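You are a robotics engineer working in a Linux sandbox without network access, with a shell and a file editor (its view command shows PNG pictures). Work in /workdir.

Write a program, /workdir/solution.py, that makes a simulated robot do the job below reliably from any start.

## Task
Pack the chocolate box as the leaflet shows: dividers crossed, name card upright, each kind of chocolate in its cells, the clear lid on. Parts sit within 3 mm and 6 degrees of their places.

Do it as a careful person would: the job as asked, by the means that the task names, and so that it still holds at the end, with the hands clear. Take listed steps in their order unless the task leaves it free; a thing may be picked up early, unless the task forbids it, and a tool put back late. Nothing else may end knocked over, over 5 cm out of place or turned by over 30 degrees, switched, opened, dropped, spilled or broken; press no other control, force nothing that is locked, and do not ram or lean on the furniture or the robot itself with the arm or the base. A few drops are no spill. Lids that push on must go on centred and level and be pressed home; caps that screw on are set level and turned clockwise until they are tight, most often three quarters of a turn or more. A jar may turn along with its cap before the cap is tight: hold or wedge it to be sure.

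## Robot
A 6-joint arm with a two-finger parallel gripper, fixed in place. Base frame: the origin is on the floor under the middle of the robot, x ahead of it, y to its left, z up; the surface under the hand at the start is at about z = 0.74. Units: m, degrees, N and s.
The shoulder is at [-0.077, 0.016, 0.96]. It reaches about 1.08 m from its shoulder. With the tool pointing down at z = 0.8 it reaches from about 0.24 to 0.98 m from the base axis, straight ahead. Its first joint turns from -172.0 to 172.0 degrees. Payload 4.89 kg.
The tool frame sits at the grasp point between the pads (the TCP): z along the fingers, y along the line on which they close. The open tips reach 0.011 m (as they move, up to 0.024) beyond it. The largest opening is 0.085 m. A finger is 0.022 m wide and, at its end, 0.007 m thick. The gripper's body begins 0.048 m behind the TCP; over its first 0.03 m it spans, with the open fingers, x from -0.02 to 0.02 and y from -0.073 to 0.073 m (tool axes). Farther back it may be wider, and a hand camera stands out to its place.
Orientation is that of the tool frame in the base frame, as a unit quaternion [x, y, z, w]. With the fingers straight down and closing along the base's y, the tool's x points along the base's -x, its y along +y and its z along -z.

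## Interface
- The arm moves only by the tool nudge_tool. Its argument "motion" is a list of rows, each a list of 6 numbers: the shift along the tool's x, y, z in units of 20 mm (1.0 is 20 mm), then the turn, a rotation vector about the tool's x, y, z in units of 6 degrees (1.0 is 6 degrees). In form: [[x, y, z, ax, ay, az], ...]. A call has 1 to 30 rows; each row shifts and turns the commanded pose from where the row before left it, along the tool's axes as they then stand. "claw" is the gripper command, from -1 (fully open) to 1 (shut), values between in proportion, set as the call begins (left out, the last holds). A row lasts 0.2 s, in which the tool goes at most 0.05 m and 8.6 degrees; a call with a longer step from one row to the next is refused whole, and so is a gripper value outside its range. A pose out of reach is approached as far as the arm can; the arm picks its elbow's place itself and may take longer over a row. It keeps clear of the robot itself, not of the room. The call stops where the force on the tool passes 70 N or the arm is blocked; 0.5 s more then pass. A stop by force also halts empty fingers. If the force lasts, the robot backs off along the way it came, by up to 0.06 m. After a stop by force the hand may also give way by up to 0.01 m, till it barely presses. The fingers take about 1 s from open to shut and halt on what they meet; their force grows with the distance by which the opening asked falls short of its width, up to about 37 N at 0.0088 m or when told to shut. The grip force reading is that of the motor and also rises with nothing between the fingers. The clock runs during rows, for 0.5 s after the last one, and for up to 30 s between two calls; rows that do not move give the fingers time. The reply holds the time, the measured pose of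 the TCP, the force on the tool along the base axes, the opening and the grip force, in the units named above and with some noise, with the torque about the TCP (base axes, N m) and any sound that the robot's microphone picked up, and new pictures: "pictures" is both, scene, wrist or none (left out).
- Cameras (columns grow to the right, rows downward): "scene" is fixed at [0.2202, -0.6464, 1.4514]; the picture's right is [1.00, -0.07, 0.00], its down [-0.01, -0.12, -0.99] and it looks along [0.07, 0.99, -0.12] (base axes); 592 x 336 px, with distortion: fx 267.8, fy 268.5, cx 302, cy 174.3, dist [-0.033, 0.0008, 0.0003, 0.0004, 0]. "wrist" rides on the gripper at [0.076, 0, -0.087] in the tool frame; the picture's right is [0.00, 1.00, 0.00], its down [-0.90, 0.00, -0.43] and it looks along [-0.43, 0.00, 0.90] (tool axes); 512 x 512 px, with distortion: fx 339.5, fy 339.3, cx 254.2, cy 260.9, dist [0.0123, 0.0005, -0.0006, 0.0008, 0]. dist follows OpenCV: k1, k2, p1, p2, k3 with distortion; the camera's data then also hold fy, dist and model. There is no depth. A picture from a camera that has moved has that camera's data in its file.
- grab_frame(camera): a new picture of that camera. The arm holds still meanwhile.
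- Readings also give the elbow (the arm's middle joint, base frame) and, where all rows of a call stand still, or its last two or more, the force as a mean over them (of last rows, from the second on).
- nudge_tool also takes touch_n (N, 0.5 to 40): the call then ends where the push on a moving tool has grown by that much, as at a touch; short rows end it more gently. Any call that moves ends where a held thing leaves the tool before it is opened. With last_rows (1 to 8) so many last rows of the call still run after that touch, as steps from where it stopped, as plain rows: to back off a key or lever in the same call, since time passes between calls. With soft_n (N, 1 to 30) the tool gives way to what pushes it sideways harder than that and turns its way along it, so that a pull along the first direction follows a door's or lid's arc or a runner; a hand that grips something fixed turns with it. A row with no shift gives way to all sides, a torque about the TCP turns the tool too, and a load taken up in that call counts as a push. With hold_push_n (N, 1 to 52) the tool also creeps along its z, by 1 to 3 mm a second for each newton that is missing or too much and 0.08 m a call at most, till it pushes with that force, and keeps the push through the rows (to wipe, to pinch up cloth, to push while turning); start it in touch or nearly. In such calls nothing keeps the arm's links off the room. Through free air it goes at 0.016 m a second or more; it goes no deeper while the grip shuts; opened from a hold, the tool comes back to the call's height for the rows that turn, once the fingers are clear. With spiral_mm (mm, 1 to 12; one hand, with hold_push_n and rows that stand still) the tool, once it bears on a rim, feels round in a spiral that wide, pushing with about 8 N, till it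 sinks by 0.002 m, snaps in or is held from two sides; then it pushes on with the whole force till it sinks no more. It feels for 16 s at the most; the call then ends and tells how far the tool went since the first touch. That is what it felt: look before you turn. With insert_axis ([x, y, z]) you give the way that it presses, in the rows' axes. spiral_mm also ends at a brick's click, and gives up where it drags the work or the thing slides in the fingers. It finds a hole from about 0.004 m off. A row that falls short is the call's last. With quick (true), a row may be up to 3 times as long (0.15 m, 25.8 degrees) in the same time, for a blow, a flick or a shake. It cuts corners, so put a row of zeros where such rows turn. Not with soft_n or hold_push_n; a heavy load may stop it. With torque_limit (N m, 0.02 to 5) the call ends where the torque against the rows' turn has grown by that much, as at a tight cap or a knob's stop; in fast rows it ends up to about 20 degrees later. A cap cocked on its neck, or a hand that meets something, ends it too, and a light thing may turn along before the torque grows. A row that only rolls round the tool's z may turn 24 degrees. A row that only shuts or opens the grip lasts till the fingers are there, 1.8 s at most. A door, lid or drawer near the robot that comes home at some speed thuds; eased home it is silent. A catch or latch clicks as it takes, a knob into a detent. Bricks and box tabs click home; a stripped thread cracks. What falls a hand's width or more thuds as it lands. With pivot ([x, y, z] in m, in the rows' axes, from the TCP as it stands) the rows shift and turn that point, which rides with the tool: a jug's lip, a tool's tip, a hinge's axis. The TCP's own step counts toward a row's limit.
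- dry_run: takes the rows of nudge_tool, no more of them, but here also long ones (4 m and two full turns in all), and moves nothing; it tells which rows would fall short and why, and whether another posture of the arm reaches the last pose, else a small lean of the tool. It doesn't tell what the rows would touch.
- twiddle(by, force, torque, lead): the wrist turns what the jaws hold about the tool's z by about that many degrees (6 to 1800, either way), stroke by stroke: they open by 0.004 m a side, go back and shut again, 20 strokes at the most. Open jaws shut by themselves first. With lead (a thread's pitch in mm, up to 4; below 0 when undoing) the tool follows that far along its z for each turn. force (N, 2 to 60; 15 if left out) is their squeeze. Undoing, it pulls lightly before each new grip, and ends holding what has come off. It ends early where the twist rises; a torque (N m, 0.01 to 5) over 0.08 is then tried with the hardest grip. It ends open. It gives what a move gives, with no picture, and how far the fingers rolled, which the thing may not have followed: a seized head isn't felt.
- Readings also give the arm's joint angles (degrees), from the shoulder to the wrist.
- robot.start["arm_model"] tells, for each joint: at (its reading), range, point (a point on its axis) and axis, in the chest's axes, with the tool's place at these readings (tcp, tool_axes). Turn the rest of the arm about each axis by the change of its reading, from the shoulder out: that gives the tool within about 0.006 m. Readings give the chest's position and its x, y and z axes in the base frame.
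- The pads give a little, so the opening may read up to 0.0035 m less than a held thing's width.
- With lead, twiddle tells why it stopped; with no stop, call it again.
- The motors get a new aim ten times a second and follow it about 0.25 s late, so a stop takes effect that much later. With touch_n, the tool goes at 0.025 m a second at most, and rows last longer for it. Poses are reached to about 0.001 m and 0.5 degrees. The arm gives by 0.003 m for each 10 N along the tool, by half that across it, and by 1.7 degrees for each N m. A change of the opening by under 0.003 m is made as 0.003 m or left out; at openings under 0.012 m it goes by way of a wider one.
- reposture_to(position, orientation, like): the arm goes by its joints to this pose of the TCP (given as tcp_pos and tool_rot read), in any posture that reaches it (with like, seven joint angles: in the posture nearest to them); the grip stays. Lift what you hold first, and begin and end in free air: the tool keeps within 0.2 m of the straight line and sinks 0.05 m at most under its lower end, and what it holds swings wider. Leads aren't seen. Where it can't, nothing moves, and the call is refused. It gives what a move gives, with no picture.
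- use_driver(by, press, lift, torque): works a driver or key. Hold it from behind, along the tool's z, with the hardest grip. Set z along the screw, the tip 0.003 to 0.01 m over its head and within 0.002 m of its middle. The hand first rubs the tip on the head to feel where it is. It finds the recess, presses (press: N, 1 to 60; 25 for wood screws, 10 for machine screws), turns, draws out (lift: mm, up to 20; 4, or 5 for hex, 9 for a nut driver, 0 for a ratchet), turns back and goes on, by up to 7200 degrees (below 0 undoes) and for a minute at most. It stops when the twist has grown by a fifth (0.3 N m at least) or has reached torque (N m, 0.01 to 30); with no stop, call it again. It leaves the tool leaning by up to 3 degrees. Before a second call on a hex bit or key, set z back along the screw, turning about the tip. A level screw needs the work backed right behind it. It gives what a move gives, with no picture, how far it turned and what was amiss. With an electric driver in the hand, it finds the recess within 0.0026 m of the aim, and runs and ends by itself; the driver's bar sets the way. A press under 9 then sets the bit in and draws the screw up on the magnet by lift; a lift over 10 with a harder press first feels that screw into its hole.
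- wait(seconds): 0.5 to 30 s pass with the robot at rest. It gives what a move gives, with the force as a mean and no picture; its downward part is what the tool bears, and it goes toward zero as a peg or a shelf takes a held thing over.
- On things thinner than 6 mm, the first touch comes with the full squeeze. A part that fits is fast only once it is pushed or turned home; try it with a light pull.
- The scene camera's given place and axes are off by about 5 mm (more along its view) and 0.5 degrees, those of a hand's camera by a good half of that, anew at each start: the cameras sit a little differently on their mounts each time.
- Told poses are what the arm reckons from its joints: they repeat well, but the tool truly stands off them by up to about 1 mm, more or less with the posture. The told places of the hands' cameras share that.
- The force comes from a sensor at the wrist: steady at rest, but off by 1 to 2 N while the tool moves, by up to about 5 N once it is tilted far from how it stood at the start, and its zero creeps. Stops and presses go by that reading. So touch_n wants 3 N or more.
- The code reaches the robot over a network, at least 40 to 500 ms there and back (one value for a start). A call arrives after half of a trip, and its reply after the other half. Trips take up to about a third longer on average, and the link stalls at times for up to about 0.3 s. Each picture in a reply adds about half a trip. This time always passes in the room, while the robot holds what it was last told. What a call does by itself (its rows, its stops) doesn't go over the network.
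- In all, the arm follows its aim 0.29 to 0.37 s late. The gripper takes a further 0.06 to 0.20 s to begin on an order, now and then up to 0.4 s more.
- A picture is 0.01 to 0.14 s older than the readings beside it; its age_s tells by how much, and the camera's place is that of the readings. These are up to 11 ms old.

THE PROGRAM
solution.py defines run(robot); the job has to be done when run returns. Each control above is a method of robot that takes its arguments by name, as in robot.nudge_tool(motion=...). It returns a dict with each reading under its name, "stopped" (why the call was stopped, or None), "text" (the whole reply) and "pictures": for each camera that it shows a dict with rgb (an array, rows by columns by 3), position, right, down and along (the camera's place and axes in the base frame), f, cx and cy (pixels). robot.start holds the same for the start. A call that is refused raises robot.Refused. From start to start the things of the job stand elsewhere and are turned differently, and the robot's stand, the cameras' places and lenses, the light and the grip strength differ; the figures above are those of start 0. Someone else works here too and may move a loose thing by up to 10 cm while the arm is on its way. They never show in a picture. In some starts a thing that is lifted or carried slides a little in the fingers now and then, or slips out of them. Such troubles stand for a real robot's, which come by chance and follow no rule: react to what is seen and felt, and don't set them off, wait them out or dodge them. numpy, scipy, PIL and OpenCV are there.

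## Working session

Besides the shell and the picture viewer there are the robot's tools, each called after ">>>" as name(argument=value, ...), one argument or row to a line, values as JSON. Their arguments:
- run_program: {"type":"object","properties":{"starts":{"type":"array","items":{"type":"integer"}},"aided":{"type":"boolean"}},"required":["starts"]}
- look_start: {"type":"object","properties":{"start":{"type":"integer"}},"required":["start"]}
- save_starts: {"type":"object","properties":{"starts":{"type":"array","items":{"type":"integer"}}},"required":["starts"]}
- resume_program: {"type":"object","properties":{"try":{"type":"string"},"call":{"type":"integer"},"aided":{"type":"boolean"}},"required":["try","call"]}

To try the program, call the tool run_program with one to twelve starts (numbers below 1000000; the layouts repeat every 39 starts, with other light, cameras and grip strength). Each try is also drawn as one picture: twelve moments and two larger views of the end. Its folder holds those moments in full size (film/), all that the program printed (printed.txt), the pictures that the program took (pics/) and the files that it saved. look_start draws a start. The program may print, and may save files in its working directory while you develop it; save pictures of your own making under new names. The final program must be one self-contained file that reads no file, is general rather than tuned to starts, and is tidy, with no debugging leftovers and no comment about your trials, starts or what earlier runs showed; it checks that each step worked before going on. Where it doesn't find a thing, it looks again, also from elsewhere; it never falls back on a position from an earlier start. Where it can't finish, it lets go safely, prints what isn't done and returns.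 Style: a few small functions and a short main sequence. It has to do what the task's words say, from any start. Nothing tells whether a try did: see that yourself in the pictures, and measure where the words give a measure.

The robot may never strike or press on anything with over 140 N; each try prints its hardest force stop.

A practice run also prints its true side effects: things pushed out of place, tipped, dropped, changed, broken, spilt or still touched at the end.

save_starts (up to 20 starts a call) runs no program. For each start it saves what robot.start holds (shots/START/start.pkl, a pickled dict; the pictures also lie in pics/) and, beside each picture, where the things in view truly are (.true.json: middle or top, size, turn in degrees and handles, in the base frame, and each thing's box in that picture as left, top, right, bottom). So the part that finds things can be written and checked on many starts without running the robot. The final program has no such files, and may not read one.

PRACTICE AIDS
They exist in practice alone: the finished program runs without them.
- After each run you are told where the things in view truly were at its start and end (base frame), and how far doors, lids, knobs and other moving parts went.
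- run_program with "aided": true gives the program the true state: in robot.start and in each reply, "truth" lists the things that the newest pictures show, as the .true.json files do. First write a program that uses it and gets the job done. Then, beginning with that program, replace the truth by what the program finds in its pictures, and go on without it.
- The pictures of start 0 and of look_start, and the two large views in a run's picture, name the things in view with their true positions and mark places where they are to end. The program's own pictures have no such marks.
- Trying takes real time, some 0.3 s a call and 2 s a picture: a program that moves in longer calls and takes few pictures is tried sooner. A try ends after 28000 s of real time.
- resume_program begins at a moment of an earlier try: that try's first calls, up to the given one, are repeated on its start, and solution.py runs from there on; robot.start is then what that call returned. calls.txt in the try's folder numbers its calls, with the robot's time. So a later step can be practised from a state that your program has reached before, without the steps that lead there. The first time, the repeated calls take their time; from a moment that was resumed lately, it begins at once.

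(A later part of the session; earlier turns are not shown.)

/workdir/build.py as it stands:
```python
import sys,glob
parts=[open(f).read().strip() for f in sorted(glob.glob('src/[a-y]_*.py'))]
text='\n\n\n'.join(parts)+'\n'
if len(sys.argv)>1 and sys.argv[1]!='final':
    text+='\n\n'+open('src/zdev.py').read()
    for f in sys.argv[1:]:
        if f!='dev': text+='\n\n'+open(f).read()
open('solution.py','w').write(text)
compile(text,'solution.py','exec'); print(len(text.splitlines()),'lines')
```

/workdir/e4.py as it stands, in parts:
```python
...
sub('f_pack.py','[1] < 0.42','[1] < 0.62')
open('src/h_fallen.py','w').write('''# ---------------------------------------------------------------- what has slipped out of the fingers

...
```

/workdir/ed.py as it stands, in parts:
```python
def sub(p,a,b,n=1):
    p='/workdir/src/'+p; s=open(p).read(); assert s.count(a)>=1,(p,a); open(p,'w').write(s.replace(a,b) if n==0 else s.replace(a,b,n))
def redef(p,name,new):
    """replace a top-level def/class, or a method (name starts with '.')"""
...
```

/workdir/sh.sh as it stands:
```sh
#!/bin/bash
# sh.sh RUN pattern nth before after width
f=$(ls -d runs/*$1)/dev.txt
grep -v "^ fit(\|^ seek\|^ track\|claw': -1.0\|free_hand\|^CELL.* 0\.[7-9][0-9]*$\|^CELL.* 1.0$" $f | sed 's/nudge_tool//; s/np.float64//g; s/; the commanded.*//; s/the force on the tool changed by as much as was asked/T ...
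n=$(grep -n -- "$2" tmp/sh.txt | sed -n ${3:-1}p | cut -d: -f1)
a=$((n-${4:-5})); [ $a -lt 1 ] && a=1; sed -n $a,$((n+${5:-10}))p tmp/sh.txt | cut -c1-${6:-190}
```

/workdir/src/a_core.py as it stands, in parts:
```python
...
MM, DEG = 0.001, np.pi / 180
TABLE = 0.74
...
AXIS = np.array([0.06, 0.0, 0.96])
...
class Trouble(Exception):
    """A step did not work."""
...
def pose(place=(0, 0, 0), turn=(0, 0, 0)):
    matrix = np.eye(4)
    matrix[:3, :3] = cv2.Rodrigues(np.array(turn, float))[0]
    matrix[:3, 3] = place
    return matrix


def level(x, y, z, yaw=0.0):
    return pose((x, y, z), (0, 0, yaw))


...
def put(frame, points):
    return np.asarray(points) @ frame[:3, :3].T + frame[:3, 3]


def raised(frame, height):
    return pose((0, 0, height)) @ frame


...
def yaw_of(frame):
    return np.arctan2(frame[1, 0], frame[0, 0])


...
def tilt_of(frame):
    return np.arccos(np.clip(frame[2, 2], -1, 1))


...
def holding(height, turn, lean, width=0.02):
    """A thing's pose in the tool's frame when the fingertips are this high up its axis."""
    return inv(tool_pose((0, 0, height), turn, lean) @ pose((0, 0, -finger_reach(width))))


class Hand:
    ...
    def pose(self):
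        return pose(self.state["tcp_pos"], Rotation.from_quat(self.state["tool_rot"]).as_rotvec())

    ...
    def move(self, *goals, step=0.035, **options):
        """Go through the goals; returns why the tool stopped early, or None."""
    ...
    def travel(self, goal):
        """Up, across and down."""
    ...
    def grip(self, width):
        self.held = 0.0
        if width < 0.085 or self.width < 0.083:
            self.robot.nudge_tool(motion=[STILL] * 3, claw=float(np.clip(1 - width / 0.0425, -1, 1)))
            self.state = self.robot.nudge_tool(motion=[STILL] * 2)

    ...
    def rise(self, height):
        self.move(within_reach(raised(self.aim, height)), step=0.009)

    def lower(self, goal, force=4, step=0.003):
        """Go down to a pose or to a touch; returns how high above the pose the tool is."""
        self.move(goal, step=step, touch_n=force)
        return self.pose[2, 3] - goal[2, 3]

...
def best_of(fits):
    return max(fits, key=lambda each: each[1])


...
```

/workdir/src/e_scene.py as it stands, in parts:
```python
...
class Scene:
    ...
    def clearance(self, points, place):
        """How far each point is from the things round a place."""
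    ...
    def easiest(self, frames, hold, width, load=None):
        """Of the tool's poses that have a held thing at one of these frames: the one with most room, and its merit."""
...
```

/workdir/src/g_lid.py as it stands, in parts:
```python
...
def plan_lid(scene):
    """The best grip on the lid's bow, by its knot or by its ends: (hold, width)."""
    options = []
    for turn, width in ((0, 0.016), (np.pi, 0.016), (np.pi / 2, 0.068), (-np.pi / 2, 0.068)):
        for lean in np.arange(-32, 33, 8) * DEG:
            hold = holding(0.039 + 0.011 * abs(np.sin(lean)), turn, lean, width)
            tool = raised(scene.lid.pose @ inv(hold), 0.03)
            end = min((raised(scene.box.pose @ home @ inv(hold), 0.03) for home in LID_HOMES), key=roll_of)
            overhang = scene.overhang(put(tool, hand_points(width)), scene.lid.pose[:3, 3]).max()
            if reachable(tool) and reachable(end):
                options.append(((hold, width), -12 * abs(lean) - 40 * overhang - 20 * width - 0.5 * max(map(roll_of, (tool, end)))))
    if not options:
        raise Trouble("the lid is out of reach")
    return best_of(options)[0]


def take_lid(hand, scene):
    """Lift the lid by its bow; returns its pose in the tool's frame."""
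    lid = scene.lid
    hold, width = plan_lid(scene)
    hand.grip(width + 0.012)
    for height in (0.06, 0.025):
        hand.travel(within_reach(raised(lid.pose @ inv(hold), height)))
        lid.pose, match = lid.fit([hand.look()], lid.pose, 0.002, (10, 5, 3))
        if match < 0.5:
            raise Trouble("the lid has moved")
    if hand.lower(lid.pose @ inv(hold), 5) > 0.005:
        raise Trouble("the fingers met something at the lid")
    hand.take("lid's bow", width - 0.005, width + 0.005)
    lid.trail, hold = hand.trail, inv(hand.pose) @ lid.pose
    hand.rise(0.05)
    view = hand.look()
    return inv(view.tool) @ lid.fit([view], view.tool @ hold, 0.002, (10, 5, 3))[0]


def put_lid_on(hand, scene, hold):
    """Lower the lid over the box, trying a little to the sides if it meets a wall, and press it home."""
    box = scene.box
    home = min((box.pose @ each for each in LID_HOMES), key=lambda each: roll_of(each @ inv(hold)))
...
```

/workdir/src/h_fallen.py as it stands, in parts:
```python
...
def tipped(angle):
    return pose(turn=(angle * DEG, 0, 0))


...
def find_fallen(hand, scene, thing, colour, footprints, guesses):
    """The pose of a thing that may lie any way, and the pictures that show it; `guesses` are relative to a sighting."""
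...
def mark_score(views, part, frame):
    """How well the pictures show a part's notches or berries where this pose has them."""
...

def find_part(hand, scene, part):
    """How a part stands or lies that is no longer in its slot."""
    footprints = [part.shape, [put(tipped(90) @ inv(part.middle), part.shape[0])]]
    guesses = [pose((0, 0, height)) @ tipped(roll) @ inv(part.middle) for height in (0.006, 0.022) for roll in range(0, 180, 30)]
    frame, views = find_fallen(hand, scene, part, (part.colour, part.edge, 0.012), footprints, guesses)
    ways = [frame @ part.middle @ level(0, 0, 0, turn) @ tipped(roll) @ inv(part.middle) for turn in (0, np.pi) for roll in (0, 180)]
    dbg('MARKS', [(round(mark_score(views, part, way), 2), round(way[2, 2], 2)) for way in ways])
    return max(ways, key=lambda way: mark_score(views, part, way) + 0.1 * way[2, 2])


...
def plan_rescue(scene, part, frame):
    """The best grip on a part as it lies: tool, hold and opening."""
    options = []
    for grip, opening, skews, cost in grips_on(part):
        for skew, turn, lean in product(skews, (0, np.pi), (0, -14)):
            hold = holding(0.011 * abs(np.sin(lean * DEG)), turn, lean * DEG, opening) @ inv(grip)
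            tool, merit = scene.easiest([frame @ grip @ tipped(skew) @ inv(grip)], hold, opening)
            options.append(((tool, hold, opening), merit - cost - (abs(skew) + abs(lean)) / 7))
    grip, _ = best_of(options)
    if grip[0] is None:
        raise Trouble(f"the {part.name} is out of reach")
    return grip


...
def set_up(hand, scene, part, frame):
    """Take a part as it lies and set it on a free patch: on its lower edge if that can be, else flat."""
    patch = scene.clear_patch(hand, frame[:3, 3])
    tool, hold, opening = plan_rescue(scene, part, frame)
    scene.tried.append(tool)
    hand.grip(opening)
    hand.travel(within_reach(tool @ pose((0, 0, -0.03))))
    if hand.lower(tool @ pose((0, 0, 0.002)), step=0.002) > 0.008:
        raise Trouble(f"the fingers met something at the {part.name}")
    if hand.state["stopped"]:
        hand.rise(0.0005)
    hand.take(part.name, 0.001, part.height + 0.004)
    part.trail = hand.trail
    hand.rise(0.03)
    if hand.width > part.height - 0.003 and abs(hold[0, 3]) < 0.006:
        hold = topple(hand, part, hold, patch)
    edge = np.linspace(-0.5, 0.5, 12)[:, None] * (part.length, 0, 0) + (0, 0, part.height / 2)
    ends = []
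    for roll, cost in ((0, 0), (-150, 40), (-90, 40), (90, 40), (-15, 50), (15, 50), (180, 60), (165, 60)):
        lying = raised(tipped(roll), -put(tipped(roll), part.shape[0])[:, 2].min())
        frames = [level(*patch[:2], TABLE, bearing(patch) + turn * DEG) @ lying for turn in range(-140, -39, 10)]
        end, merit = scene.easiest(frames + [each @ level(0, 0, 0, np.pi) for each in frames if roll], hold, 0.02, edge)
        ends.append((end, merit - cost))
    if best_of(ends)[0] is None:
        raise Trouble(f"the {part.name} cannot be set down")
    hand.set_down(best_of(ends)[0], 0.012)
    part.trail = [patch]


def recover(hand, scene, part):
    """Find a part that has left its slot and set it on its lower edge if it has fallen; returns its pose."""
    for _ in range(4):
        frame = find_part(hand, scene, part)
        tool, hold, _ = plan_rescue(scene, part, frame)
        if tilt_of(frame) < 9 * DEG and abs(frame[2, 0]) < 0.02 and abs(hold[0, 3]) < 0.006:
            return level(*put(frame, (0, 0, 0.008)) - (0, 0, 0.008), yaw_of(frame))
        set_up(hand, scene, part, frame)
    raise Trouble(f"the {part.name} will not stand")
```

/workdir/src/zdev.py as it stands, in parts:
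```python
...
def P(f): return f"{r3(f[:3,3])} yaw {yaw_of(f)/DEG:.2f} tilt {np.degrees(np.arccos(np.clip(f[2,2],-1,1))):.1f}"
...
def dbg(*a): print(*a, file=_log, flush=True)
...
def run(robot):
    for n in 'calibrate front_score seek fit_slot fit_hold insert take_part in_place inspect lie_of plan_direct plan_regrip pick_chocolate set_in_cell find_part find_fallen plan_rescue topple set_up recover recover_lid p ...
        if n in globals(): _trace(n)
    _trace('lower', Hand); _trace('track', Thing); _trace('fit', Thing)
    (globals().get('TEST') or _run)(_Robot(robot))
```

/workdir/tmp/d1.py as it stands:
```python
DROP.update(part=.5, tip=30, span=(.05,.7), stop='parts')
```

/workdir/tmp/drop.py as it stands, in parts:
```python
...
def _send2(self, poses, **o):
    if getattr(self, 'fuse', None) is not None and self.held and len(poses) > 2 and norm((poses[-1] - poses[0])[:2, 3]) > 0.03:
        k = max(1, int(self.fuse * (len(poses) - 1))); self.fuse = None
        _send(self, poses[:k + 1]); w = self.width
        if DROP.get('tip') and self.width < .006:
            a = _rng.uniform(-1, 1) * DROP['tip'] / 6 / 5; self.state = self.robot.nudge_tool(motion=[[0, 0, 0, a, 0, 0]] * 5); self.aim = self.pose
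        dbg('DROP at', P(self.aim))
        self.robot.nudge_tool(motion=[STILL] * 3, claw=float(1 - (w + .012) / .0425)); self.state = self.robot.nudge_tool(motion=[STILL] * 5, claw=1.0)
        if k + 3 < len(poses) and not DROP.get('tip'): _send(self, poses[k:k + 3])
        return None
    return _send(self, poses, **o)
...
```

```bash
cd /workdir && cat ed.py && python - <<'E'
from ed import *
f='src/h_fallen.py'
redef(f,'find_part','''def lies_flat(part, frame):
    return (frame @ part.middle)[2, 3] < TABLE + 0.004


def find_part(hand, scene, part):
    """How a part stands or lies that is no longer in its slot."""
    footprints = [part.shape, [put(tipped(90) @ inv(part.middle), part.shape[0])]]
    guesses = [pose((0, 0, height)) @ tipped(roll) @ inv(part.middle) for height in (0.006, 0.022) for roll in range(0, 180, 30)]
    frame, views = find_fallen(hand, scene, part, (part.colour, part.edge, 0.012), footprints, guesses)
    if lies_flat(part, frame):
        frame = level(*(frame @ part.middle)[:2, 3], TABLE + 0.0015, yaw_of(frame)) @ tipped(90) @ inv(part.middle)
    ways = [frame @ part.middle @ level(0, 0, 0, turn) @ tipped(roll) @ inv(part.middle) for turn in (0, np.pi) for roll in (0, 180)]
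    dbg('MARKS', [(round(mark_score(views, part, way), 2), round(way[2, 2], 2)) for way in ways])
    return max(ways, key=lambda way: mark_score(views, part, way) + 0.1 * way[2, 2])
''')
sub(f,'''    """The best grip on a part as it lies: tool, hold and opening."""''','''    """The best grip on a part as it lies: (tool, hold, opening), merit."""''')
sub(f,'''    grip, _ = best_of(options)
    if grip[0] is None:
        raise Trouble(f"the {part.name} is out of reach")
    return grip
''','''    return best_of(options)


def spine(part):
    return np.linspace(-0.5, 0.5, 12)[:, None] * (part.length, 0, 0) + (0, 0, part.height / 2)


def drag_clear(hand, scene, part, frame):
    """Press on a part that lies flat beside something, and draw it away from that."""
    line = put(frame, spine(part))
    middle = level(*line.mean(0)[:2], TABLE + 0.003, yaw_of(frame))
    spots = [middle @ level(x * MM, y * MM, 0, turn) for x in (0, -15, 15) for y in (0, -5, 5) for turn in (0, np.pi)]
    tool, _ = scene.easiest(spots, holding(0, 0, 0, 0), 0)
    if tool is None:
        raise Trouble(f"the {part.name} is out of reach")
    shifts = [level(0, 0, 0, turn * DEG)[:3, 0] * 0.03 for turn in range(0, 360, 20)]
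    shift = max(shifts, key=lambda each: sum(scene.clearance(line + each * way, AXIS).min() for way in (0.2, 0.6, 1)))
    scene.tried.append(tool)
    hand.grip(0)
    hand.travel(raised(tool, 0.025))
    hand.lower(raised(tool, -0.003), step=0.002)
    hand.move(pose(shift) @ hand.aim, step=0.003, hold_push_n=4)
    hand.rise(0.03)
    part.trail = [line.mean(0) + shift]
''')
sub(f,'''    tool, hold, opening = plan_rescue(scene, part, frame)
''','''    (tool, hold, opening), _ = plan_rescue(scene, part, frame)
    if tool is None:
        raise Trouble(f"the {part.name} is out of reach")
''')
sub(f,'''    if hand.state["stopped"]:
        hand.rise(0.0005)
''','')
sub(f,'''    edge = np.linspace(-0.5, 0.5, 12)[:, None] * (part.length, 0, 0) + (0, 0, part.height / 2)
''','')
sub(f,'hold, 0.02, edge)','hold, 0.02, spine(part))')
redef(f,'recover','''def recover(hand, scene, part):
    """Find a part that has left its slot and set it on its lower edge if it has fallen; returns its pose."""
    for _ in range(5):
        frame = find_part(hand, scene, part)
        (_, hold, _), merit = plan_rescue(scene, part, frame)
        if tilt_of(frame) < 9 * DEG and abs(frame[2, 0]) < 0.02 and abs(hold[0, 3]) < 0.006:
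            return level(*put(frame, (0, 0, 0.008)) - (0, 0, 0.008), yaw_of(frame))
        (drag_clear if lies_flat(part, frame) and merit < -3 else set_up)(hand, scene, part, frame)
    raise Trouble(f"the {part.name} will not stand")
''')
E
sed -i 's/topple set_up/topple drag_clear set_up/' src/zdev.py
python build.py tmp/drop.py tmp/d1.py; ./sh.sh 025_start123 "DROP at" 2 0 25 200 | grep -v "find_fallen\|recover TROUBLE\|fit_part TROUBLE"
```

```text
def sub(p,a,b,n=1):
    p='/workdir/src/'+p; s=open(p).read(); assert s.count(a)>=1,(p,a); open(p,'w').write(s.replace(a,b) if n==0 else s.replace(a,b,n))
def redef(p,name,new):
    """replace a top-level def/class, or a method (name starts with '.')"""
    import re
    p='/workdir/src/'+p; s=open(p).read()
    if name[0]=='.': m=re.search(r'^    def %s\(.*?(?=\n\n    def |\n\n    @|\n\n\n|\n?\Z)'%name[1:],s,re.S|re.M)
    else: m=re.search(r'^(def|class) %s\b.*?(?=\n\n\n|\n?\Z)'%name,s,re.S|re.M)
    assert m,(p,name); a,b=m.span()
    if not new: a-=2 if name[0]=='.' else 3
    open(p,'w').write(s[:a]+new.strip('\n')+s[b:])
1665 lines
DROP at [247.6, 614.1, 855.0] yaw -62.50 tilt 151.0
   #300  {'claw': 0.649} tcp [0.2476, 0.6141, 0.8549] F [-0.6, 0.2, -0.2] w 0.0148 g 0.1
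   #301  {'claw': 1.0} tcp [0.2476, 0.6141, 0.8549] F [-0.6, -0.1, -0.2] w 0.0 g 34.9
 insert TROUBLE it slipped out of the fingers
look #306 #308 #310 #312 #314 #316 #318 #320
MARKS [((-1.2), (0.28)), ((1.75), (-0.28)), ((-1.2), (0.28)), ((1.75), (-0.28))]
 find_part(., ., short divider) -> [238.2, 603.9, 746.4] yaw 95.12 tilt 106.1
 plan_rescue(., short divider, [238.2, 603.9, 746.4] yaw 95.12 tilt 106.1) -> ([229.1, 603.2, 767.2] yaw -84.88 tilt 175.9, [-0.0, -8.0, 22.9] yaw 180.00 tilt 90.0, 0.0270)
look #322
 plan_rescue(., short divider, [238.2, 603.9, 746.4] yaw 95.12 tilt 106.1) -> ([229.1, 603.2, 767.2] yaw -84.88 tilt 175.9, [-0.0, -8.0, 22.9] yaw 180.00 tilt 90.0, 0.0270)
   #323  {'claw': 0.365} tcp [0.2084, 0.3898, 0.9834] F [-0.2, 0.5, -0.2] w 0.0268 g 0.0
   #326  {'touch_n': 4} tcp [0.2279, 0.6024, 0.7854] F [0.3, 0.6, 1.1] w 0.0273 g 0.1 STOP stopped in row 9: TOUCH
 lower(., [229.2, 603.2, 765.2] yaw -84.88 tilt 175.9) -> 0.0202
 set_up TROUBLE the fingers met something at the short divider
look #331 #333 #335 #337 #339 #341 #343 #345
MARKS [((-1.2), (0.2)), ((2.03), (-0.2)), ((-1.2), (0.2)), ((2.03), (-0.2))]
 find_part(., ., short divider) -> [238.4, 603.9, 746.1] yaw 95.17 tilt 101.4
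 plan_rescue(., short divider, [238.4, 603.9, 746.1] yaw 95.17 tilt 101.4) -> ([226.1, 602.8, 767.4] yaw -84.83 tilt 168.6, [-0.0, -8.0, 23.3] yaw 180.00 tilt 90.0, 0.0210)
look #347
 plan_rescue(., short divider, [238.4, 603.9, 746.1] yaw 95.17 tilt 101.4) -> ([226.1, 602.8, 767.4] yaw -84.83 tilt 168.6, [-0.0, -8.0, 23.3] yaw 180.00 tilt 90.0, 0.0210)
   #348  {'claw': 0.506} tcp [0.2087, 0.389, 0.9834] F [1.0, -0.2, -0.3] w 0.0213 g 0.1Traceback (most recent call last):
  File "<stdin>", line 3, in <module>
  File "/workdir/ed.py", line 6, in redef
    p='/workdir/src/'+p; s=open(p).read()
                           ~~~~^^^
FileNotFoundError: [Errno 2] No such file or directory: '/workdir/src/src/h_fallen.py'
```

>>> run_program(
  starts=[119,122,123,124,125,126],
)

```text
start 119: the program ran to its end; ended at 631 s after 287 calls; force stops 0; side effects: none; picture: runs/026_start119/film.png
truly, at the start (base frame, m): chocolate box middle [0.337, 0.615, 0.751], turned -178.0 degrees; long divider middle [0.104, 0.53, 0.756], turned -8.0 degrees; long divider middle [0.108, 0.562, 0.756], turned -8.0 degrees; short divider middle [0.113, 0.593, 0.756], turned -8.0 degrees; short divider middle [0.117, 0.625, 0.756], turned -8.0 degrees; short divider middle [0.121, 0.657, 0.756], turned -8.0 degrees; name card middle [0.125, 0.689, 0.764], turned -8.0 degrees; dark chocolate middle [0.726, 0.73, 0.754], turned 8.0 degrees; dark chocolate middle [0.665, 0.753, 0.754], turned 13.0 degrees; dark chocolate middle [0.589, 0.733, 0.754], turned 0.0 degrees; dark chocolate middle [0.565, 0.396, 0.754], turned -75.0 degrees; milk chocolate middle [0.317, 0.466, 0.751], turned 95.0 degrees; milk chocolate middle [0.762, 0.613, 0.751], turned 148.0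 degrees; milk chocolate middle [0.533, 0.762, 0.751], turned 47.0 degrees; milk chocolate middle [0.518, 0.705, 0.751], turned 95.0 degrees; pink chocolate middle [0.409, 0.44, 0.752], turned 99.0 degrees
truly, at the end (base frame, m): chocolate box middle [0.337, 0.619, 0.751], turned -179.0 degrees; long divider middle [0.338, 0.603, 0.753], turned 2.0 degrees; long divider middle [0.337, 0.643, 0.753], turned 1.0 degrees; short divider middle [0.337, 0.624, 0.753], turned 92.0 degrees; short divider middle [0.377, 0.625, 0.753], turned 92.0 degrees; short divider middle [0.297, 0.622, 0.753], turned 92.0 degrees; name card middle [0.339, 0.557, 0.761], turned -179.0 degrees; dark chocolate middle [0.589, 0.733, 0.754], turned 0.0 degrees; dark chocolate middle [0.565, 0.396, 0.754], turned -75.0 degrees; milk chocolate middle [0.317, 0.466, 0.751], turned 95.0 degrees; milk chocolate middle [0.762, 0.613, 0.751], turned 148.0 degrees; milk chocolate middle [0.533, 0.762, 0.751], turned 47.0 degrees; milk chocolate middle [0.518, 0.705, 0.751], turned 95.0 degrees; pink chocolate middle [0.409, 0.44, 0.752], turned 99.0 degrees; pink chocolate middle [0.494, 0.54, 0.762], turned -117.0 degrees; white chocolate middle [0.544, 0.464, 0.75], turned 11.0 degrees
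Trying again: it slipped out of the fingers
Trying again: it slipped out of the fingers
Trying again: it slipped out of the fingers
The box is packed.

start 122: the program ran to its end; ended at 888 s after 392 calls; force stops 0; side effects: none; picture: runs/026_start122/film.png
truly, at the start (base frame, m): chocolate box middle [0.383, 0.589, 0.751], turned -18.0 degrees; long divider middle [0.186, 0.492, 0.756], turned 20.0 degrees; long divider middle [0.175, 0.522, 0.756], turned 20.0 degrees; short divider middle [0.164, 0.552, 0.756], turned 20.0 degrees; short divider middle [0.153, 0.582, 0.756], turned 20.0 degrees; short divider middle [0.142, 0.612, 0.756], turned 20.0 degrees; name card middle [0.131, 0.642, 0.764], turned 20.0 degrees; dark chocolate middle [0.653, 0.66, 0.764], turned 12.0 degrees; dark chocolate middle [0.567, 0.739, 0.754], turned -169.0 degrees; dark chocolate middle [0.635, 0.732, 0.754], turned -179.0 degrees; dark chocolate middle [0.788, 0.739, 0.754], turned -156.0 degrees; milk chocolate middle [0.407, 0.433, 0.751], turned 2.0 degrees; milk chocolate middle [0.582, 0.68, 0.761], turned -27.0 degrees; milk chocolate middle [0.824, 0.503, 0.751], turned -36.0 degrees; milk chocolate middle [0.46, 0.422, 0.751], turned -114.0 degrees; pink chocolate middle [0.67, 0.555, 0.762], turned 50.0 degrees
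truly, at the end (base frame, m): chocolate box middle [0.383, 0.589, 0.751], turned -18.0 degrees; long divider middle [0.388, 0.604, 0.753], turned -18.0 degrees; long divider middle [0.375, 0.566, 0.753], turned -18.0 degrees; short divider middle [0.543, 0.399, 0.741], turned -103.0 degrees; short divider middle [0.154, 0.579, 0.756], turned 19.0 degrees; short divider middle [0.144, 0.61, 0.756], turned 19.0 degrees; name card middle [0.134, 0.637, 0.764], turned 19.0 degrees; dark chocolate middle [0.788, 0.739, 0.754], turned -156.0 degrees; milk chocolate middle [0.407, 0.433, 0.751], turned 2.0 degrees; milk chocolate middle [0.582, 0.68, 0.761], turned -27.0 degrees; milk chocolate middle [0.824, 0.503, 0.751], turned -36.0 degrees; milk chocolate middle [0.46, 0.422, 0.751], turned -114.0 degrees; pink chocolate middle [0.67, 0.555, 0.762], turned 50.0 degrees; pink chocolate middle [0.694, 0.381, 0.752], turned -17.0 degrees; white chocolate middle [0.745, 0.671, 0.76], turned -80.0 degrees; white chocolate middle [0.668, 0.445, 0.75], turned 89.0 degrees
Trying again: it slipped out of the fingers
Trying again: it slipped out of the fingers
Trying again: it slipped out of the fingers
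Trying again: the short divider is not between the fingers
Trying again: the short divider is not between the fingers
Trying again: the short divider is not between the fingers
Trying again: the short divider is not between the fingers
Trying again: the short divider is not between the fingers
Trying again: the fingers met something at the short divider
Trying again: the fingers met something at the short divider
Not done: short divider, short divider, short divider, name card, chocolates, lid

start 123: the program ran to its end; ended at 1816 s after 773 calls; force stops 0; side effects: none; picture: runs/026_start123/film.png
truly, at the start (base frame, m): chocolate box middle [0.328, 0.602, 0.751], turned 5.0 degrees; long divider middle [0.064, 0.592, 0.756], turned -16.0 degrees; long divider middle [0.073, 0.622, 0.756], turned -16.0 degrees; short divider middle [0.082, 0.653, 0.756], turned -16.0 degrees; short divider middle [0.091, 0.684, 0.756], turned -16.0 degrees; short divider middle [0.1, 0.714, 0.756], turned -16.0 degrees; name card middle [0.109, 0.745, 0.764], turned -16.0 degrees; dark chocolate middle [0.457, 0.459, 0.754], turned -46.0 degrees; dark chocolate middle [0.759, 0.633, 0.754], turned -179.0 degrees; dark chocolate middle [0.53, 0.543, 0.764], turned -23.0 degrees; dark chocolate middle [0.478, 0.356, 0.754], turned 100.0 degrees; milk chocolate middle [0.601, 0.746, 0.751], turned 47.0 degrees; milk chocolate middle [0.602, 0.607, 0.761], turned 28.0 degrees; milk chocolate middle [0.683, 0.611, 0.752], turned 138.0 degrees; milk chocolate middle [0.71, 0.699, 0.751], turned 115.0 degrees; pink chocolate middle [0.376, 0.465, 0.752], turned 104.0 degrees
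truly, at the end (base frame, m): chocolate box middle [0.329, 0.601, 0.751], turned 5.0 degrees; long divider middle [0.328, 0.618, 0.753], turned -175.0 degrees; long divider middle [0.331, 0.578, 0.753], turned -175.0 degrees; short divider middle [0.329, 0.598, 0.753], turned -85.0 degrees; short divider middle [0.289, 0.595, 0.753], turned -85.0 degrees; short divider middle [0.369, 0.601, 0.753], turned -86.0 degrees; name card middle [0.324, 0.663, 0.761], turned 5.0 degrees; dark chocolate middle [0.457, 0.459, 0.754], turned -46.0 degrees; dark chocolate middle [0.759, 0.633, 0.754], turned -179.0 degrees; dark chocolate middle [0.53, 0.543, 0.764], turned -23.0 degrees; dark chocolate middle [0.478, 0.356, 0.754], turned 100.0 degrees; milk chocolate middle [0.601, 0.746, 0.751], turned 47.0 degrees; milk chocolate middle [0.602, 0.607, 0.761], turned 28.0 degrees; milk chocolate middle [0.683, 0.611, 0.752], turned 138.0 degrees; milk chocolate middle [0.71, 0.699, 0.751], turned 115.0 degrees; pink chocolate middle [0.376, 0.465, 0.752], turned 104.0 degrees
Trying again: it slipped out of the fingers
Trying again: the long divider is not between the fingers
Trying again: the long divider is not between the fingers
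Trying again: the long divider is not between the fingers
Trying again: it slipped out of the fingers
Trying again: it slipped out of the fingers
Trying again: the short divider is not between the fingers
Trying again: the short divider is not between the fingers
Trying again: the short divider is not between the fingers
Trying again: the short divider is not between the fingers
Trying again: the short divider is not between the fingers
Trying again: the short divider is not between the fingers
The box is packed.

start 124: the program ran to its end; ended at 735 s after 333 calls; force stops 0; side effects: none; picture: runs/026_start124/film.png
truly, at the start (base frame, m): chocolate box middle [0.412, 0.613, 0.751], turned 2.0 degrees; long divider middle [0.189, 0.526, 0.756], turned 5.0 degrees; long divider middle [0.186, 0.558, 0.756], turned 5.0 degrees; short divider middle [0.184, 0.59, 0.756], turned 5.0 degrees; short divider middle [0.181, 0.622, 0.756], turned 5.0 degrees; short divider middle [0.178, 0.654, 0.756], turned 5.0 degrees; name card middle [0.176, 0.685, 0.764], turned 5.0 degrees; dark chocolate middle [0.524, 0.361, 0.754], turned -136.0 degrees; dark chocolate middle [0.799, 0.536, 0.754], turned 31.0 degrees; dark chocolate middle [0.677, 0.745, 0.754], turned -157.0 degrees; dark chocolate middle [0.608, 0.714, 0.754], turned -30.0 degrees; milk chocolate middle [0.618, 0.537, 0.761], turned -157.0 degrees; milk chocolate middle [0.557, 0.743, 0.751], turned -158.0 degrees; milk chocolate middle [0.538, 0.481, 0.751], turned 179.0 degrees; milk chocolate middle [0.456, 0.442, 0.751], turned -165.0 degrees; pink chocolate middle [0.693, 0.47, 0.752], turned 130.0 degrees
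truly, at the end (base frame, m): chocolate box middle [0.412, 0.613, 0.751], turned 2.0 degrees; long divider middle [0.412, 0.629, 0.753], turned 2.0 degrees; long divider middle [0.413, 0.589, 0.753], turned 2.0 degrees; short divider middle [0.306, 0.45, 0.741], turned -10.0 degrees; short divider middle [0.181, 0.621, 0.756], turned 5.0 degrees; short divider middle [0.178, 0.653, 0.756], turned 5.0 degrees; name card middle [0.175, 0.685, 0.764], turned 5.0 degrees; dark chocolate middle [0.524, 0.361, 0.754], turned -136.0 degrees; dark chocolate middle [0.799, 0.536, 0.754], turned 31.0 degrees; dark chocolate middle [0.677, 0.745, 0.754], turned -157.0 degrees; dark chocolate middle [0.608, 0.714, 0.754], turned -30.0 degrees; milk chocolate middle [0.618, 0.537, 0.761], turned -157.0 degrees; milk chocolate middle [0.557, 0.743, 0.751], turned -158.0 degrees; milk chocolate middle [0.538, 0.481, 0.751], turned 179.0 degrees; milk chocolate middle [0.456, 0.442, 0.751], turned -165.0 degrees; pink chocolate middle [0.693, 0.47, 0.752], turned 130.0 degrees
Trying again: it slipped out of the fingers
Trying again: it slipped out of the fingers
Trying again: the short divider is not between the fingers
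Trying again: the short divider is not between the fingers
Trying again: the short divider is not between the fingers
Trying again: the short divider is not between the fingers
Trying again: the short divider is not between the fingers
Trying again: the short divider is not between the fingers
Not done: short divider, short divider, short divider, name card, chocolates, lid

start 125: the program ran to its end; ended at 800 s after 347 calls; force stops 0; side effects: none; picture: runs/026_start125/film.png
truly, at the start (base frame, m): chocolate box middle [0.262, 0.599, 0.751], turned 0.0 degrees; long divider middle [0.071, 0.573, 0.756], turned -1.0 degrees; long divider middle [0.072, 0.605, 0.756], turned -1.0 degrees; short divider middle [0.072, 0.637, 0.756], turned -1.0 degrees; short divider middle [0.073, 0.669, 0.756], turned -1.0 degrees; short divider middle [0.073, 0.701, 0.756], turned -1.0 degrees; name card middle [0.074, 0.733, 0.764], turned -1.0 degrees; dark chocolate middle [0.625, 0.778, 0.754], turned -92.0 degrees; dark chocolate middle [0.568, 0.449, 0.754], turned -164.0 degrees; dark chocolate middle [0.276, 0.452, 0.754], turned 45.0 degrees; dark chocolate middle [0.442, 0.731, 0.754], turned 103.0 degrees; milk chocolate middle [0.464, 0.586, 0.761], turned 83.0 degrees; milk chocolate middle [0.319, 0.371, 0.751], turned -135.0 degrees; milk chocolate middle [0.515, 0.462, 0.751], turned 80.0 degrees; milk chocolate middle [0.516, 0.77, 0.751], turned -76.0 degrees; pink chocolate middle [0.584, 0.571, 0.762], turned 120.0 degrees
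truly, at the end (base frame, m): chocolate box middle [0.263, 0.599, 0.751], turned -1.0 degrees; long divider middle [0.263, 0.615, 0.753], turned -1.0 degrees; long divider middle [0.263, 0.575, 0.753], turned -1.0 degrees; short divider middle [0.263, 0.595, 0.753], turned 89.0 degrees; short divider middle [0.222, 0.595, 0.753], turned 89.0 degrees; short divider middle [0.303, 0.595, 0.753], turned 89.0 degrees; name card middle [0.264, 0.66, 0.761], turned -1.0 degrees; dark chocolate middle [0.625, 0.778, 0.754], turned -92.0 degrees; dark chocolate middle [0.276, 0.452, 0.754], turned 45.0 degrees; dark chocolate middle [0.442, 0.731, 0.754], turned 103.0 degrees; milk chocolate middle [0.464, 0.586, 0.761], turned 83.0 degrees; milk chocolate middle [0.319, 0.371, 0.751], turned -135.0 degrees; milk chocolate middle [0.516, 0.77, 0.751], turned -76.0 degrees; pink chocolate middle [0.585, 0.627, 0.762], turned 26.0 degrees; white chocolate middle [0.385, 0.486, 0.75], turned 94.0 degrees; clear lid middle [0.27, 0.78, 0.767], turned 0.0 degrees
Trying again: it slipped out of the fingers
Trying again: the short divider is not between the fingers
Trying again: it slipped out of the fingers
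The box is packed.

start 126: the program ran to its end; ended at 1480 s after 686 calls; force stops 0; side effects: none; picture: runs/026_start126/film.png
truly, at the start (base frame, m): chocolate box middle [0.326, 0.596, 0.751], turned 1.0 degrees; long divider middle [0.119, 0.453, 0.756], turned 20.0 degrees; long divider middle [0.108, 0.484, 0.756], turned 20.0 degrees; short divider middle [0.097, 0.514, 0.756], turned 20.0 degrees; short divider middle [0.086, 0.544, 0.756], turned 20.0 degrees; short divider middle [0.076, 0.574, 0.756], turned 20.0 degrees; name card middle [0.065, 0.604, 0.764], turned 20.0 degrees; dark chocolate middle [0.258, 0.401, 0.754], turned 41.0 degrees; dark chocolate middle [0.502, 0.451, 0.754], turned -9.0 degrees; dark chocolate middle [0.755, 0.678, 0.754], turned -67.0 degrees; dark chocolate middle [0.467, 0.601, 0.764], turned -95.0 degrees; milk chocolate middle [0.208, 0.727, 0.751], turned -90.0 degrees; milk chocolate middle [0.685, 0.492, 0.751], turned -147.0 degrees; milk chocolate middle [0.506, 0.765, 0.751], turned -131.0 degrees; milk chocolate middle [0.445, 0.538, 0.761], turned -177.0 degrees; pink chocolate middle [0.596, 0.534, 0.762], turned -174.0 degrees
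truly, at the end (base frame, m): chocolate box middle [0.327, 0.6, 0.751], turned 1.0 degrees; long divider middle [0.327, 0.616, 0.753], turned 1.0 degrees; long divider middle [0.327, 0.576, 0.753], turned 1.0 degrees; short divider middle [0.327, 0.596, 0.753], turned 91.0 degrees; short divider middle [0.287, 0.596, 0.753], turned 91.0 degrees; short divider middle [0.367, 0.597, 0.753], turned 91.0 degrees; name card middle [0.531, 0.316, 0.741], turned -12.0 degrees; dark chocolate middle [0.258, 0.401, 0.754], turned 41.0 degrees; dark chocolate middle [0.502, 0.451, 0.754], turned -9.0 degrees; dark chocolate middle [0.755, 0.678, 0.754], turned -67.0 degrees; dark chocolate middle [0.467, 0.601, 0.764], turned -95.0 degrees; milk chocolate middle [0.208, 0.727, 0.751], turned -90.0 degrees; milk chocolate middle [0.685, 0.492, 0.751], turned -147.0 degrees; milk chocolate middle [0.506, 0.765, 0.751], turned -131.0 degrees; milk chocolate middle [0.445, 0.538, 0.761], turned -177.0 degrees; pink chocolate middle [0.596, 0.534, 0.762], turned -174.0 degrees
Trying again: it slipped out of the fingers
Trying again: it slipped out of the fingers
Trying again: it slipped out of the fingers
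Trying again: it slipped out of the fingers
Trying again: it slipped out of the fingers
Trying again: the name card is not between the fingers
Trying again: the name card is not between the fingers
Trying again: the name card is not between the fingers
Trying again: the name card is not between the fingers
Trying again: the name card is not between the fingers
Trying again: the name card is not between the fingers
Trying again: the name card is not between the fingers
Not done: name card, chocolates, lid
```

```bash
cd /workdir && python - <<'E'
from ed import *
f='h_fallen.py'
redef(f,'find_part','''def lies_flat(part, frame):
    return (frame @ part.middle)[2, 3] < TABLE + 0.004


def find_part(hand, scene, part):
    """How a part stands or lies that is no longer in its slot."""
    footprints = [part.shape, [put(tipped(90) @ inv(part.middle), part.shape[0])]]
    guesses = [pose((0, 0, height)) @ tipped(roll) @ inv(part.middle) for height in (0.006, 0.022) for roll in range(0, 180, 30)]
    frame, views = find_fallen(hand, scene, part, (part.colour, part.edge, 0.012), footprints, guesses)
    dbg('MIDDLE', P(frame @ part.middle))
    if lies_flat(part, frame):
        frame = level(*(frame @ part.middle)[:2, 3], TABLE + 0.0015, yaw_of(frame)) @ tipped(90) @ inv(part.middle)
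    ways = [frame @ part.middle @ level(0, 0, 0, turn) @ tipped(roll) @ inv(part.middle) for turn in (0, np.pi) for roll in (0, 180)]
    dbg('MARKS', [(round(mark_score(views, part, way), 2), round(way[2, 2], 2)) for way in ways])
    return max(ways, key=lambda way: mark_score(views, part, way) + 0.1 * way[2, 2])
''')
sub(f,'''    """The best grip on a part as it lies: tool, hold and opening."""''','''    """The best grip on a part as it lies: (tool, hold, opening), merit."""''')
sub(f,'''    grip, _ = best_of(options)
    if grip[0] is None:
        raise Trouble(f"the {part.name} is out of reach")
    return grip
''','''    return best_of(options)


def spine(part):
    return np.linspace(-0.5, 0.5, 12)[:, None] * (part.length, 0, 0) + (0, 0, part.height / 2)


def drag_clear(hand, scene, part, frame):
    """Press on a part that lies flat beside something, and draw it away from that."""
    line = put(frame, spine(part))
    middle = level(*line.mean(0)[:2], TABLE + 0.003, yaw_of(frame))
    spots = [middle @ level(x * MM, y * MM, 0, turn) for x in (0, -15, 15) for y in (0, -5, 5) for turn in (0, np.pi)]
    tool, _ = scene.easiest(spots, holding(0, 0, 0, 0), 0)
    if tool is None:
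        raise Trouble(f"the {part.name} is out of reach")
    shifts = [level(0, 0, 0, turn * DEG)[:3, 0] * 0.03 for turn in range(0, 360, 20)]
    shift = max(shifts, key=lambda each: sum(scene.clearance(line + each * way, AXIS).min() for way in (0.2, 0.6, 1)))
    scene.tried.append(tool)
    hand.grip(0)
    hand.travel(raised(tool, 0.025))
    hand.lower(raised(tool, -0.003), step=0.002)
    hand.move(pose(shift) @ hand.aim, step=0.003, hold_push_n=4)
    hand.rise(0.03)
    part.trail = [line.mean(0) + shift]
''')
sub(f,'''    tool, hold, opening = plan_rescue(scene, part, frame)
''','''    (tool, hold, opening), _ = plan_rescue(scene, part, frame)
    if tool is None:
        raise Trouble(f"the {part.name} is out of reach")
''')
sub(f,'''    if hand.state["stopped"]:
        hand.rise(0.0005)
''','')
sub(f,'''    edge = np.linspace(-0.5, 0.5, 12)[:, None] * (part.length, 0, 0) + (0, 0, part.height / 2)
''','')
sub(f,'hold, 0.02, edge)','hold, 0.02, spine(part))')
redef(f,'recover','''def recover(hand, scene, part):
    """Find a part that has left its slot and set it on its lower edge if it has fallen; returns its pose."""
    for _ in range(5):
        frame = find_part(hand, scene, part)
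        (_, hold, _), merit = plan_rescue(scene, part, frame)
        if tilt_of(frame) < 9 * DEG and abs(frame[2, 0]) < 0.02 and abs(hold[0, 3]) < 0.006:
            return level(*put(frame, (0, 0, 0.008)) - (0, 0, 0.008), yaw_of(frame))
        (drag_clear if lies_flat(part, frame) and merit < -3 else set_up)(hand, scene, part, frame)
    raise Trouble(f"the {part.name} will not stand")
''')
E
python build.py tmp/drop.py tmp/d1.py; for r in 026_start122 026_start124 026_start126 026_start123; do echo == $r; grep -h "^ find_part\|claw': 1.0.*g [0-9.]* STOP\|TROUBLE.*fingers$" runs/$r/dev.txt | grep -v "fit_part\|recover\|w 0.00[23]" | sed 's/nudge_tool//; s/STOP None.*//; s/\[[0-9.]*s\]//' | cut -c1-130 | tail -16; done
```

```text
1691 lines
== 026_start122
 find_part(., ., short divider) -> [168.4, 535.9, 755.2] yaw 11.57 tilt 80.1 
   #219  {'claw': 1.0} tcp [0.1109, 0.5153, 0.7805] F [-0.5, 0.9, -0.7] w 0.0 g 22.6 
 set_up TROUBLE the short divider is not between the fingers
 find_part(., ., short divider) -> [169.1, 536.2, 755.1] yaw 9.20 tilt 82.7 
   #249  {'claw': 1.0} tcp [0.2238, 0.5404, 0.7793] F [-0.5, 0.0, 0.3] w 0.0 g 21.1 
 set_up TROUBLE the short divider is not between the fingers
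 find_part(., ., short divider) -> [170.0, 529.8, 754.7] yaw 6.32 tilt 83.6 
   #278  {'claw': 1.0} tcp [0.2301, 0.5309, 0.7778] F [-0.4, -0.3, 0.5] w 0.0151 g 31.0 
 find_part(., ., short divider) -> [568.2, 392.7, 742.3] yaw 76.90 tilt 83.7 
   #309  {'claw': 1.0} tcp [0.563, 0.3933, 0.7661] F [0.0, 0.3, 1.5] w 0.0 g 21.1 
 set_up TROUBLE the short divider is not between the fingers
 find_part(., ., short divider) -> [559.5, 395.1, 742.4] yaw 77.18 tilt 83.2 
   #338  {'claw': 1.0} tcp [0.5544, 0.3966, 0.7659] F [0.9, -1.1, 4.2] w 0.0 g 20.8 
 set_up TROUBLE the short divider is not between the fingers
 find_part(., ., short divider) -> [550.8, 397.2, 742.4] yaw 76.99 tilt 83.5 
 find_part(., ., short divider) -> [550.6, 397.1, 742.6] yaw 76.98 tilt 83.0 
== 026_start124
 set_up TROUBLE the short divider is not between the fingers
 find_part(., ., short divider) -> [306.4, 479.6, 741.7] yaw 171.92 tilt 75.6 
   #211  {'claw': 1.0} tcp [0.251, 0.4794, 0.7666] F [-1.0, 0.4, 3.5] w 0.0 g 13.9 
 set_up TROUBLE the short divider is not between the fingers
 find_part(., ., short divider) -> [306.1, 473.1, 741.6] yaw 173.11 tilt 76.0 
   #241  {'claw': 1.0} tcp [0.244, 0.4727, 0.7669] F [-0.2, 0.3, -0.4] w 0.0 g 18.2 
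 set_up TROUBLE the short divider is not between the fingers
 find_part(., ., short divider) -> [306.2, 472.7, 742.2] yaw 174.01 tilt 75.6 
   #270  {'claw': 1.0} tcp [0.2904, 0.4672, 0.7666] F [-1.5, -0.4, 4.4] w 0.0 g 14.1 
 set_up TROUBLE the short divider is not between the fingers
 find_part(., ., short divider) -> [306.1, 467.7, 741.7] yaw 173.83 tilt 75.3 
   #299  {'claw': 1.0} tcp [0.2501, 0.4671, 0.7665] F [-1.2, 0.2, 5.9] w 0.0 g 14.0 
 set_up TROUBLE the short divider is not between the fingers
 find_part(., ., short divider) -> [306.5, 457.8, 741.6] yaw 168.00 tilt 75.8 
   #329  {'claw': 1.0} tcp [0.2452, 0.4625, 0.7669] F [-0.4, 0.0, 0.2] w 0.0 g 13.9 
 set_up TROUBLE the short divider is not between the fingers
== 026_start126
 set_up TROUBLE the name card is not between the fingers
 find_part(., ., name card) -> [542.5, 370.8, 744.1] yaw -8.52 tilt 94.0 
   #531  {'claw': 1.0} tcp [0.604, 0.3801, 0.7664] F [-0.5, -1.3, 1.8] w 0.0 g 24.0 STOP stopped in row 3: the held thing left the
 set_up TROUBLE the name card is not between the fingers
 find_part(., ., name card) -> [538.5, 359.1, 744.1] yaw -12.64 tilt 94.1 
   #569  {'claw': 1.0} tcp [0.543, 0.3765, 0.7664] F [-0.7, -0.1, 4.5] w 0.0 g 19.4 
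 set_up TROUBLE the name card is not between the fingers
 find_part(., ., name card) -> [535.4, 343.9, 743.9] yaw -12.66 tilt 94.1 
   #614  {'claw': 1.0} tcp [0.5396, 0.3613, 0.7659] F [-1.5, 0.0, 10.0] w 0.0 g 20.1 
 set_up TROUBLE the name card is not between the fingers
 find_part(., ., name card) -> [532.4, 327.3, 743.7] yaw -12.52 tilt 93.6 
   #644  {'claw': 1.0} tcp [0.5355, 0.3448, 0.7666] F [-0.5, -0.8, 6.4] w 0.0 g 19.4 
 set_up TROUBLE the name card is not between the fingers
 find_part(., ., name card) -> [530.1, 316.3, 744.2] yaw -12.51 tilt 94.1 
   #682  {'claw': 1.0} tcp [0.5345, 0.3342, 0.7664] F [-0.7, -0.3, 5.1] w 0.0 g 20.2 
 set_up TROUBLE the name card is not between the fingers
== 026_start123
   #526  {'claw': 1.0} tcp [0.5698, 0.4505, 0.7666] F [0.9, 0.1, -0.2] w 0.0 g 32.8 
 set_up TROUBLE the short divider is not between the fingers
 find_part(., ., short divider) -> [561.6, 433.3, 743.8] yaw 151.97 tilt 97.9 
   #556  {'claw': 1.0} tcp [0.5802, 0.4362, 0.7664] F [1.3, -0.2, -0.5] w 0.0 g 33.8 
 set_up TROUBLE the short divider is not between the fingers
 find_part(., ., short divider) -> [557.7, 426.4, 744.3] yaw 151.12 tilt 98.4 
   #586  {'claw': 1.0} tcp [0.5608, 0.4322, 0.7663] F [0.7, -1.2, 3.2] w 0.0 g 33.5 
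 set_up TROUBLE the short divider is not between the fingers
 find_part(., ., short divider) -> [561.5, 432.7, 744.1] yaw 151.52 tilt 98.4 
   #615  {'claw': 1.0} tcp [0.5773, 0.4315, 0.7665] F [0.9, -1.5, 5.3] w 0.0 g 34.3 
 set_up TROUBLE the short divider is not between the fingers
 find_part(., ., short divider) -> [565.0, 438.4, 744.7] yaw 152.29 tilt 98.8 
   #644  {'claw': 1.0} tcp [0.5761, 0.4399, 0.7667] F [0.6, -1.0, 2.3] w 0.0161 g 44.0 
 find_part(., ., short divider) -> [364.1, 345.4, 744.7] yaw 8.45 tilt 101.5 
   #675  {'claw': 1.0} tcp [0.3629, 0.3517, 0.7645] F [0.4, -0.2, -0.9] w 0.0161 g 44.2 
 find_part(., ., short divider) -> [334.7, 409.8, 740.7] yaw 136.63 tilt 0.4 
```

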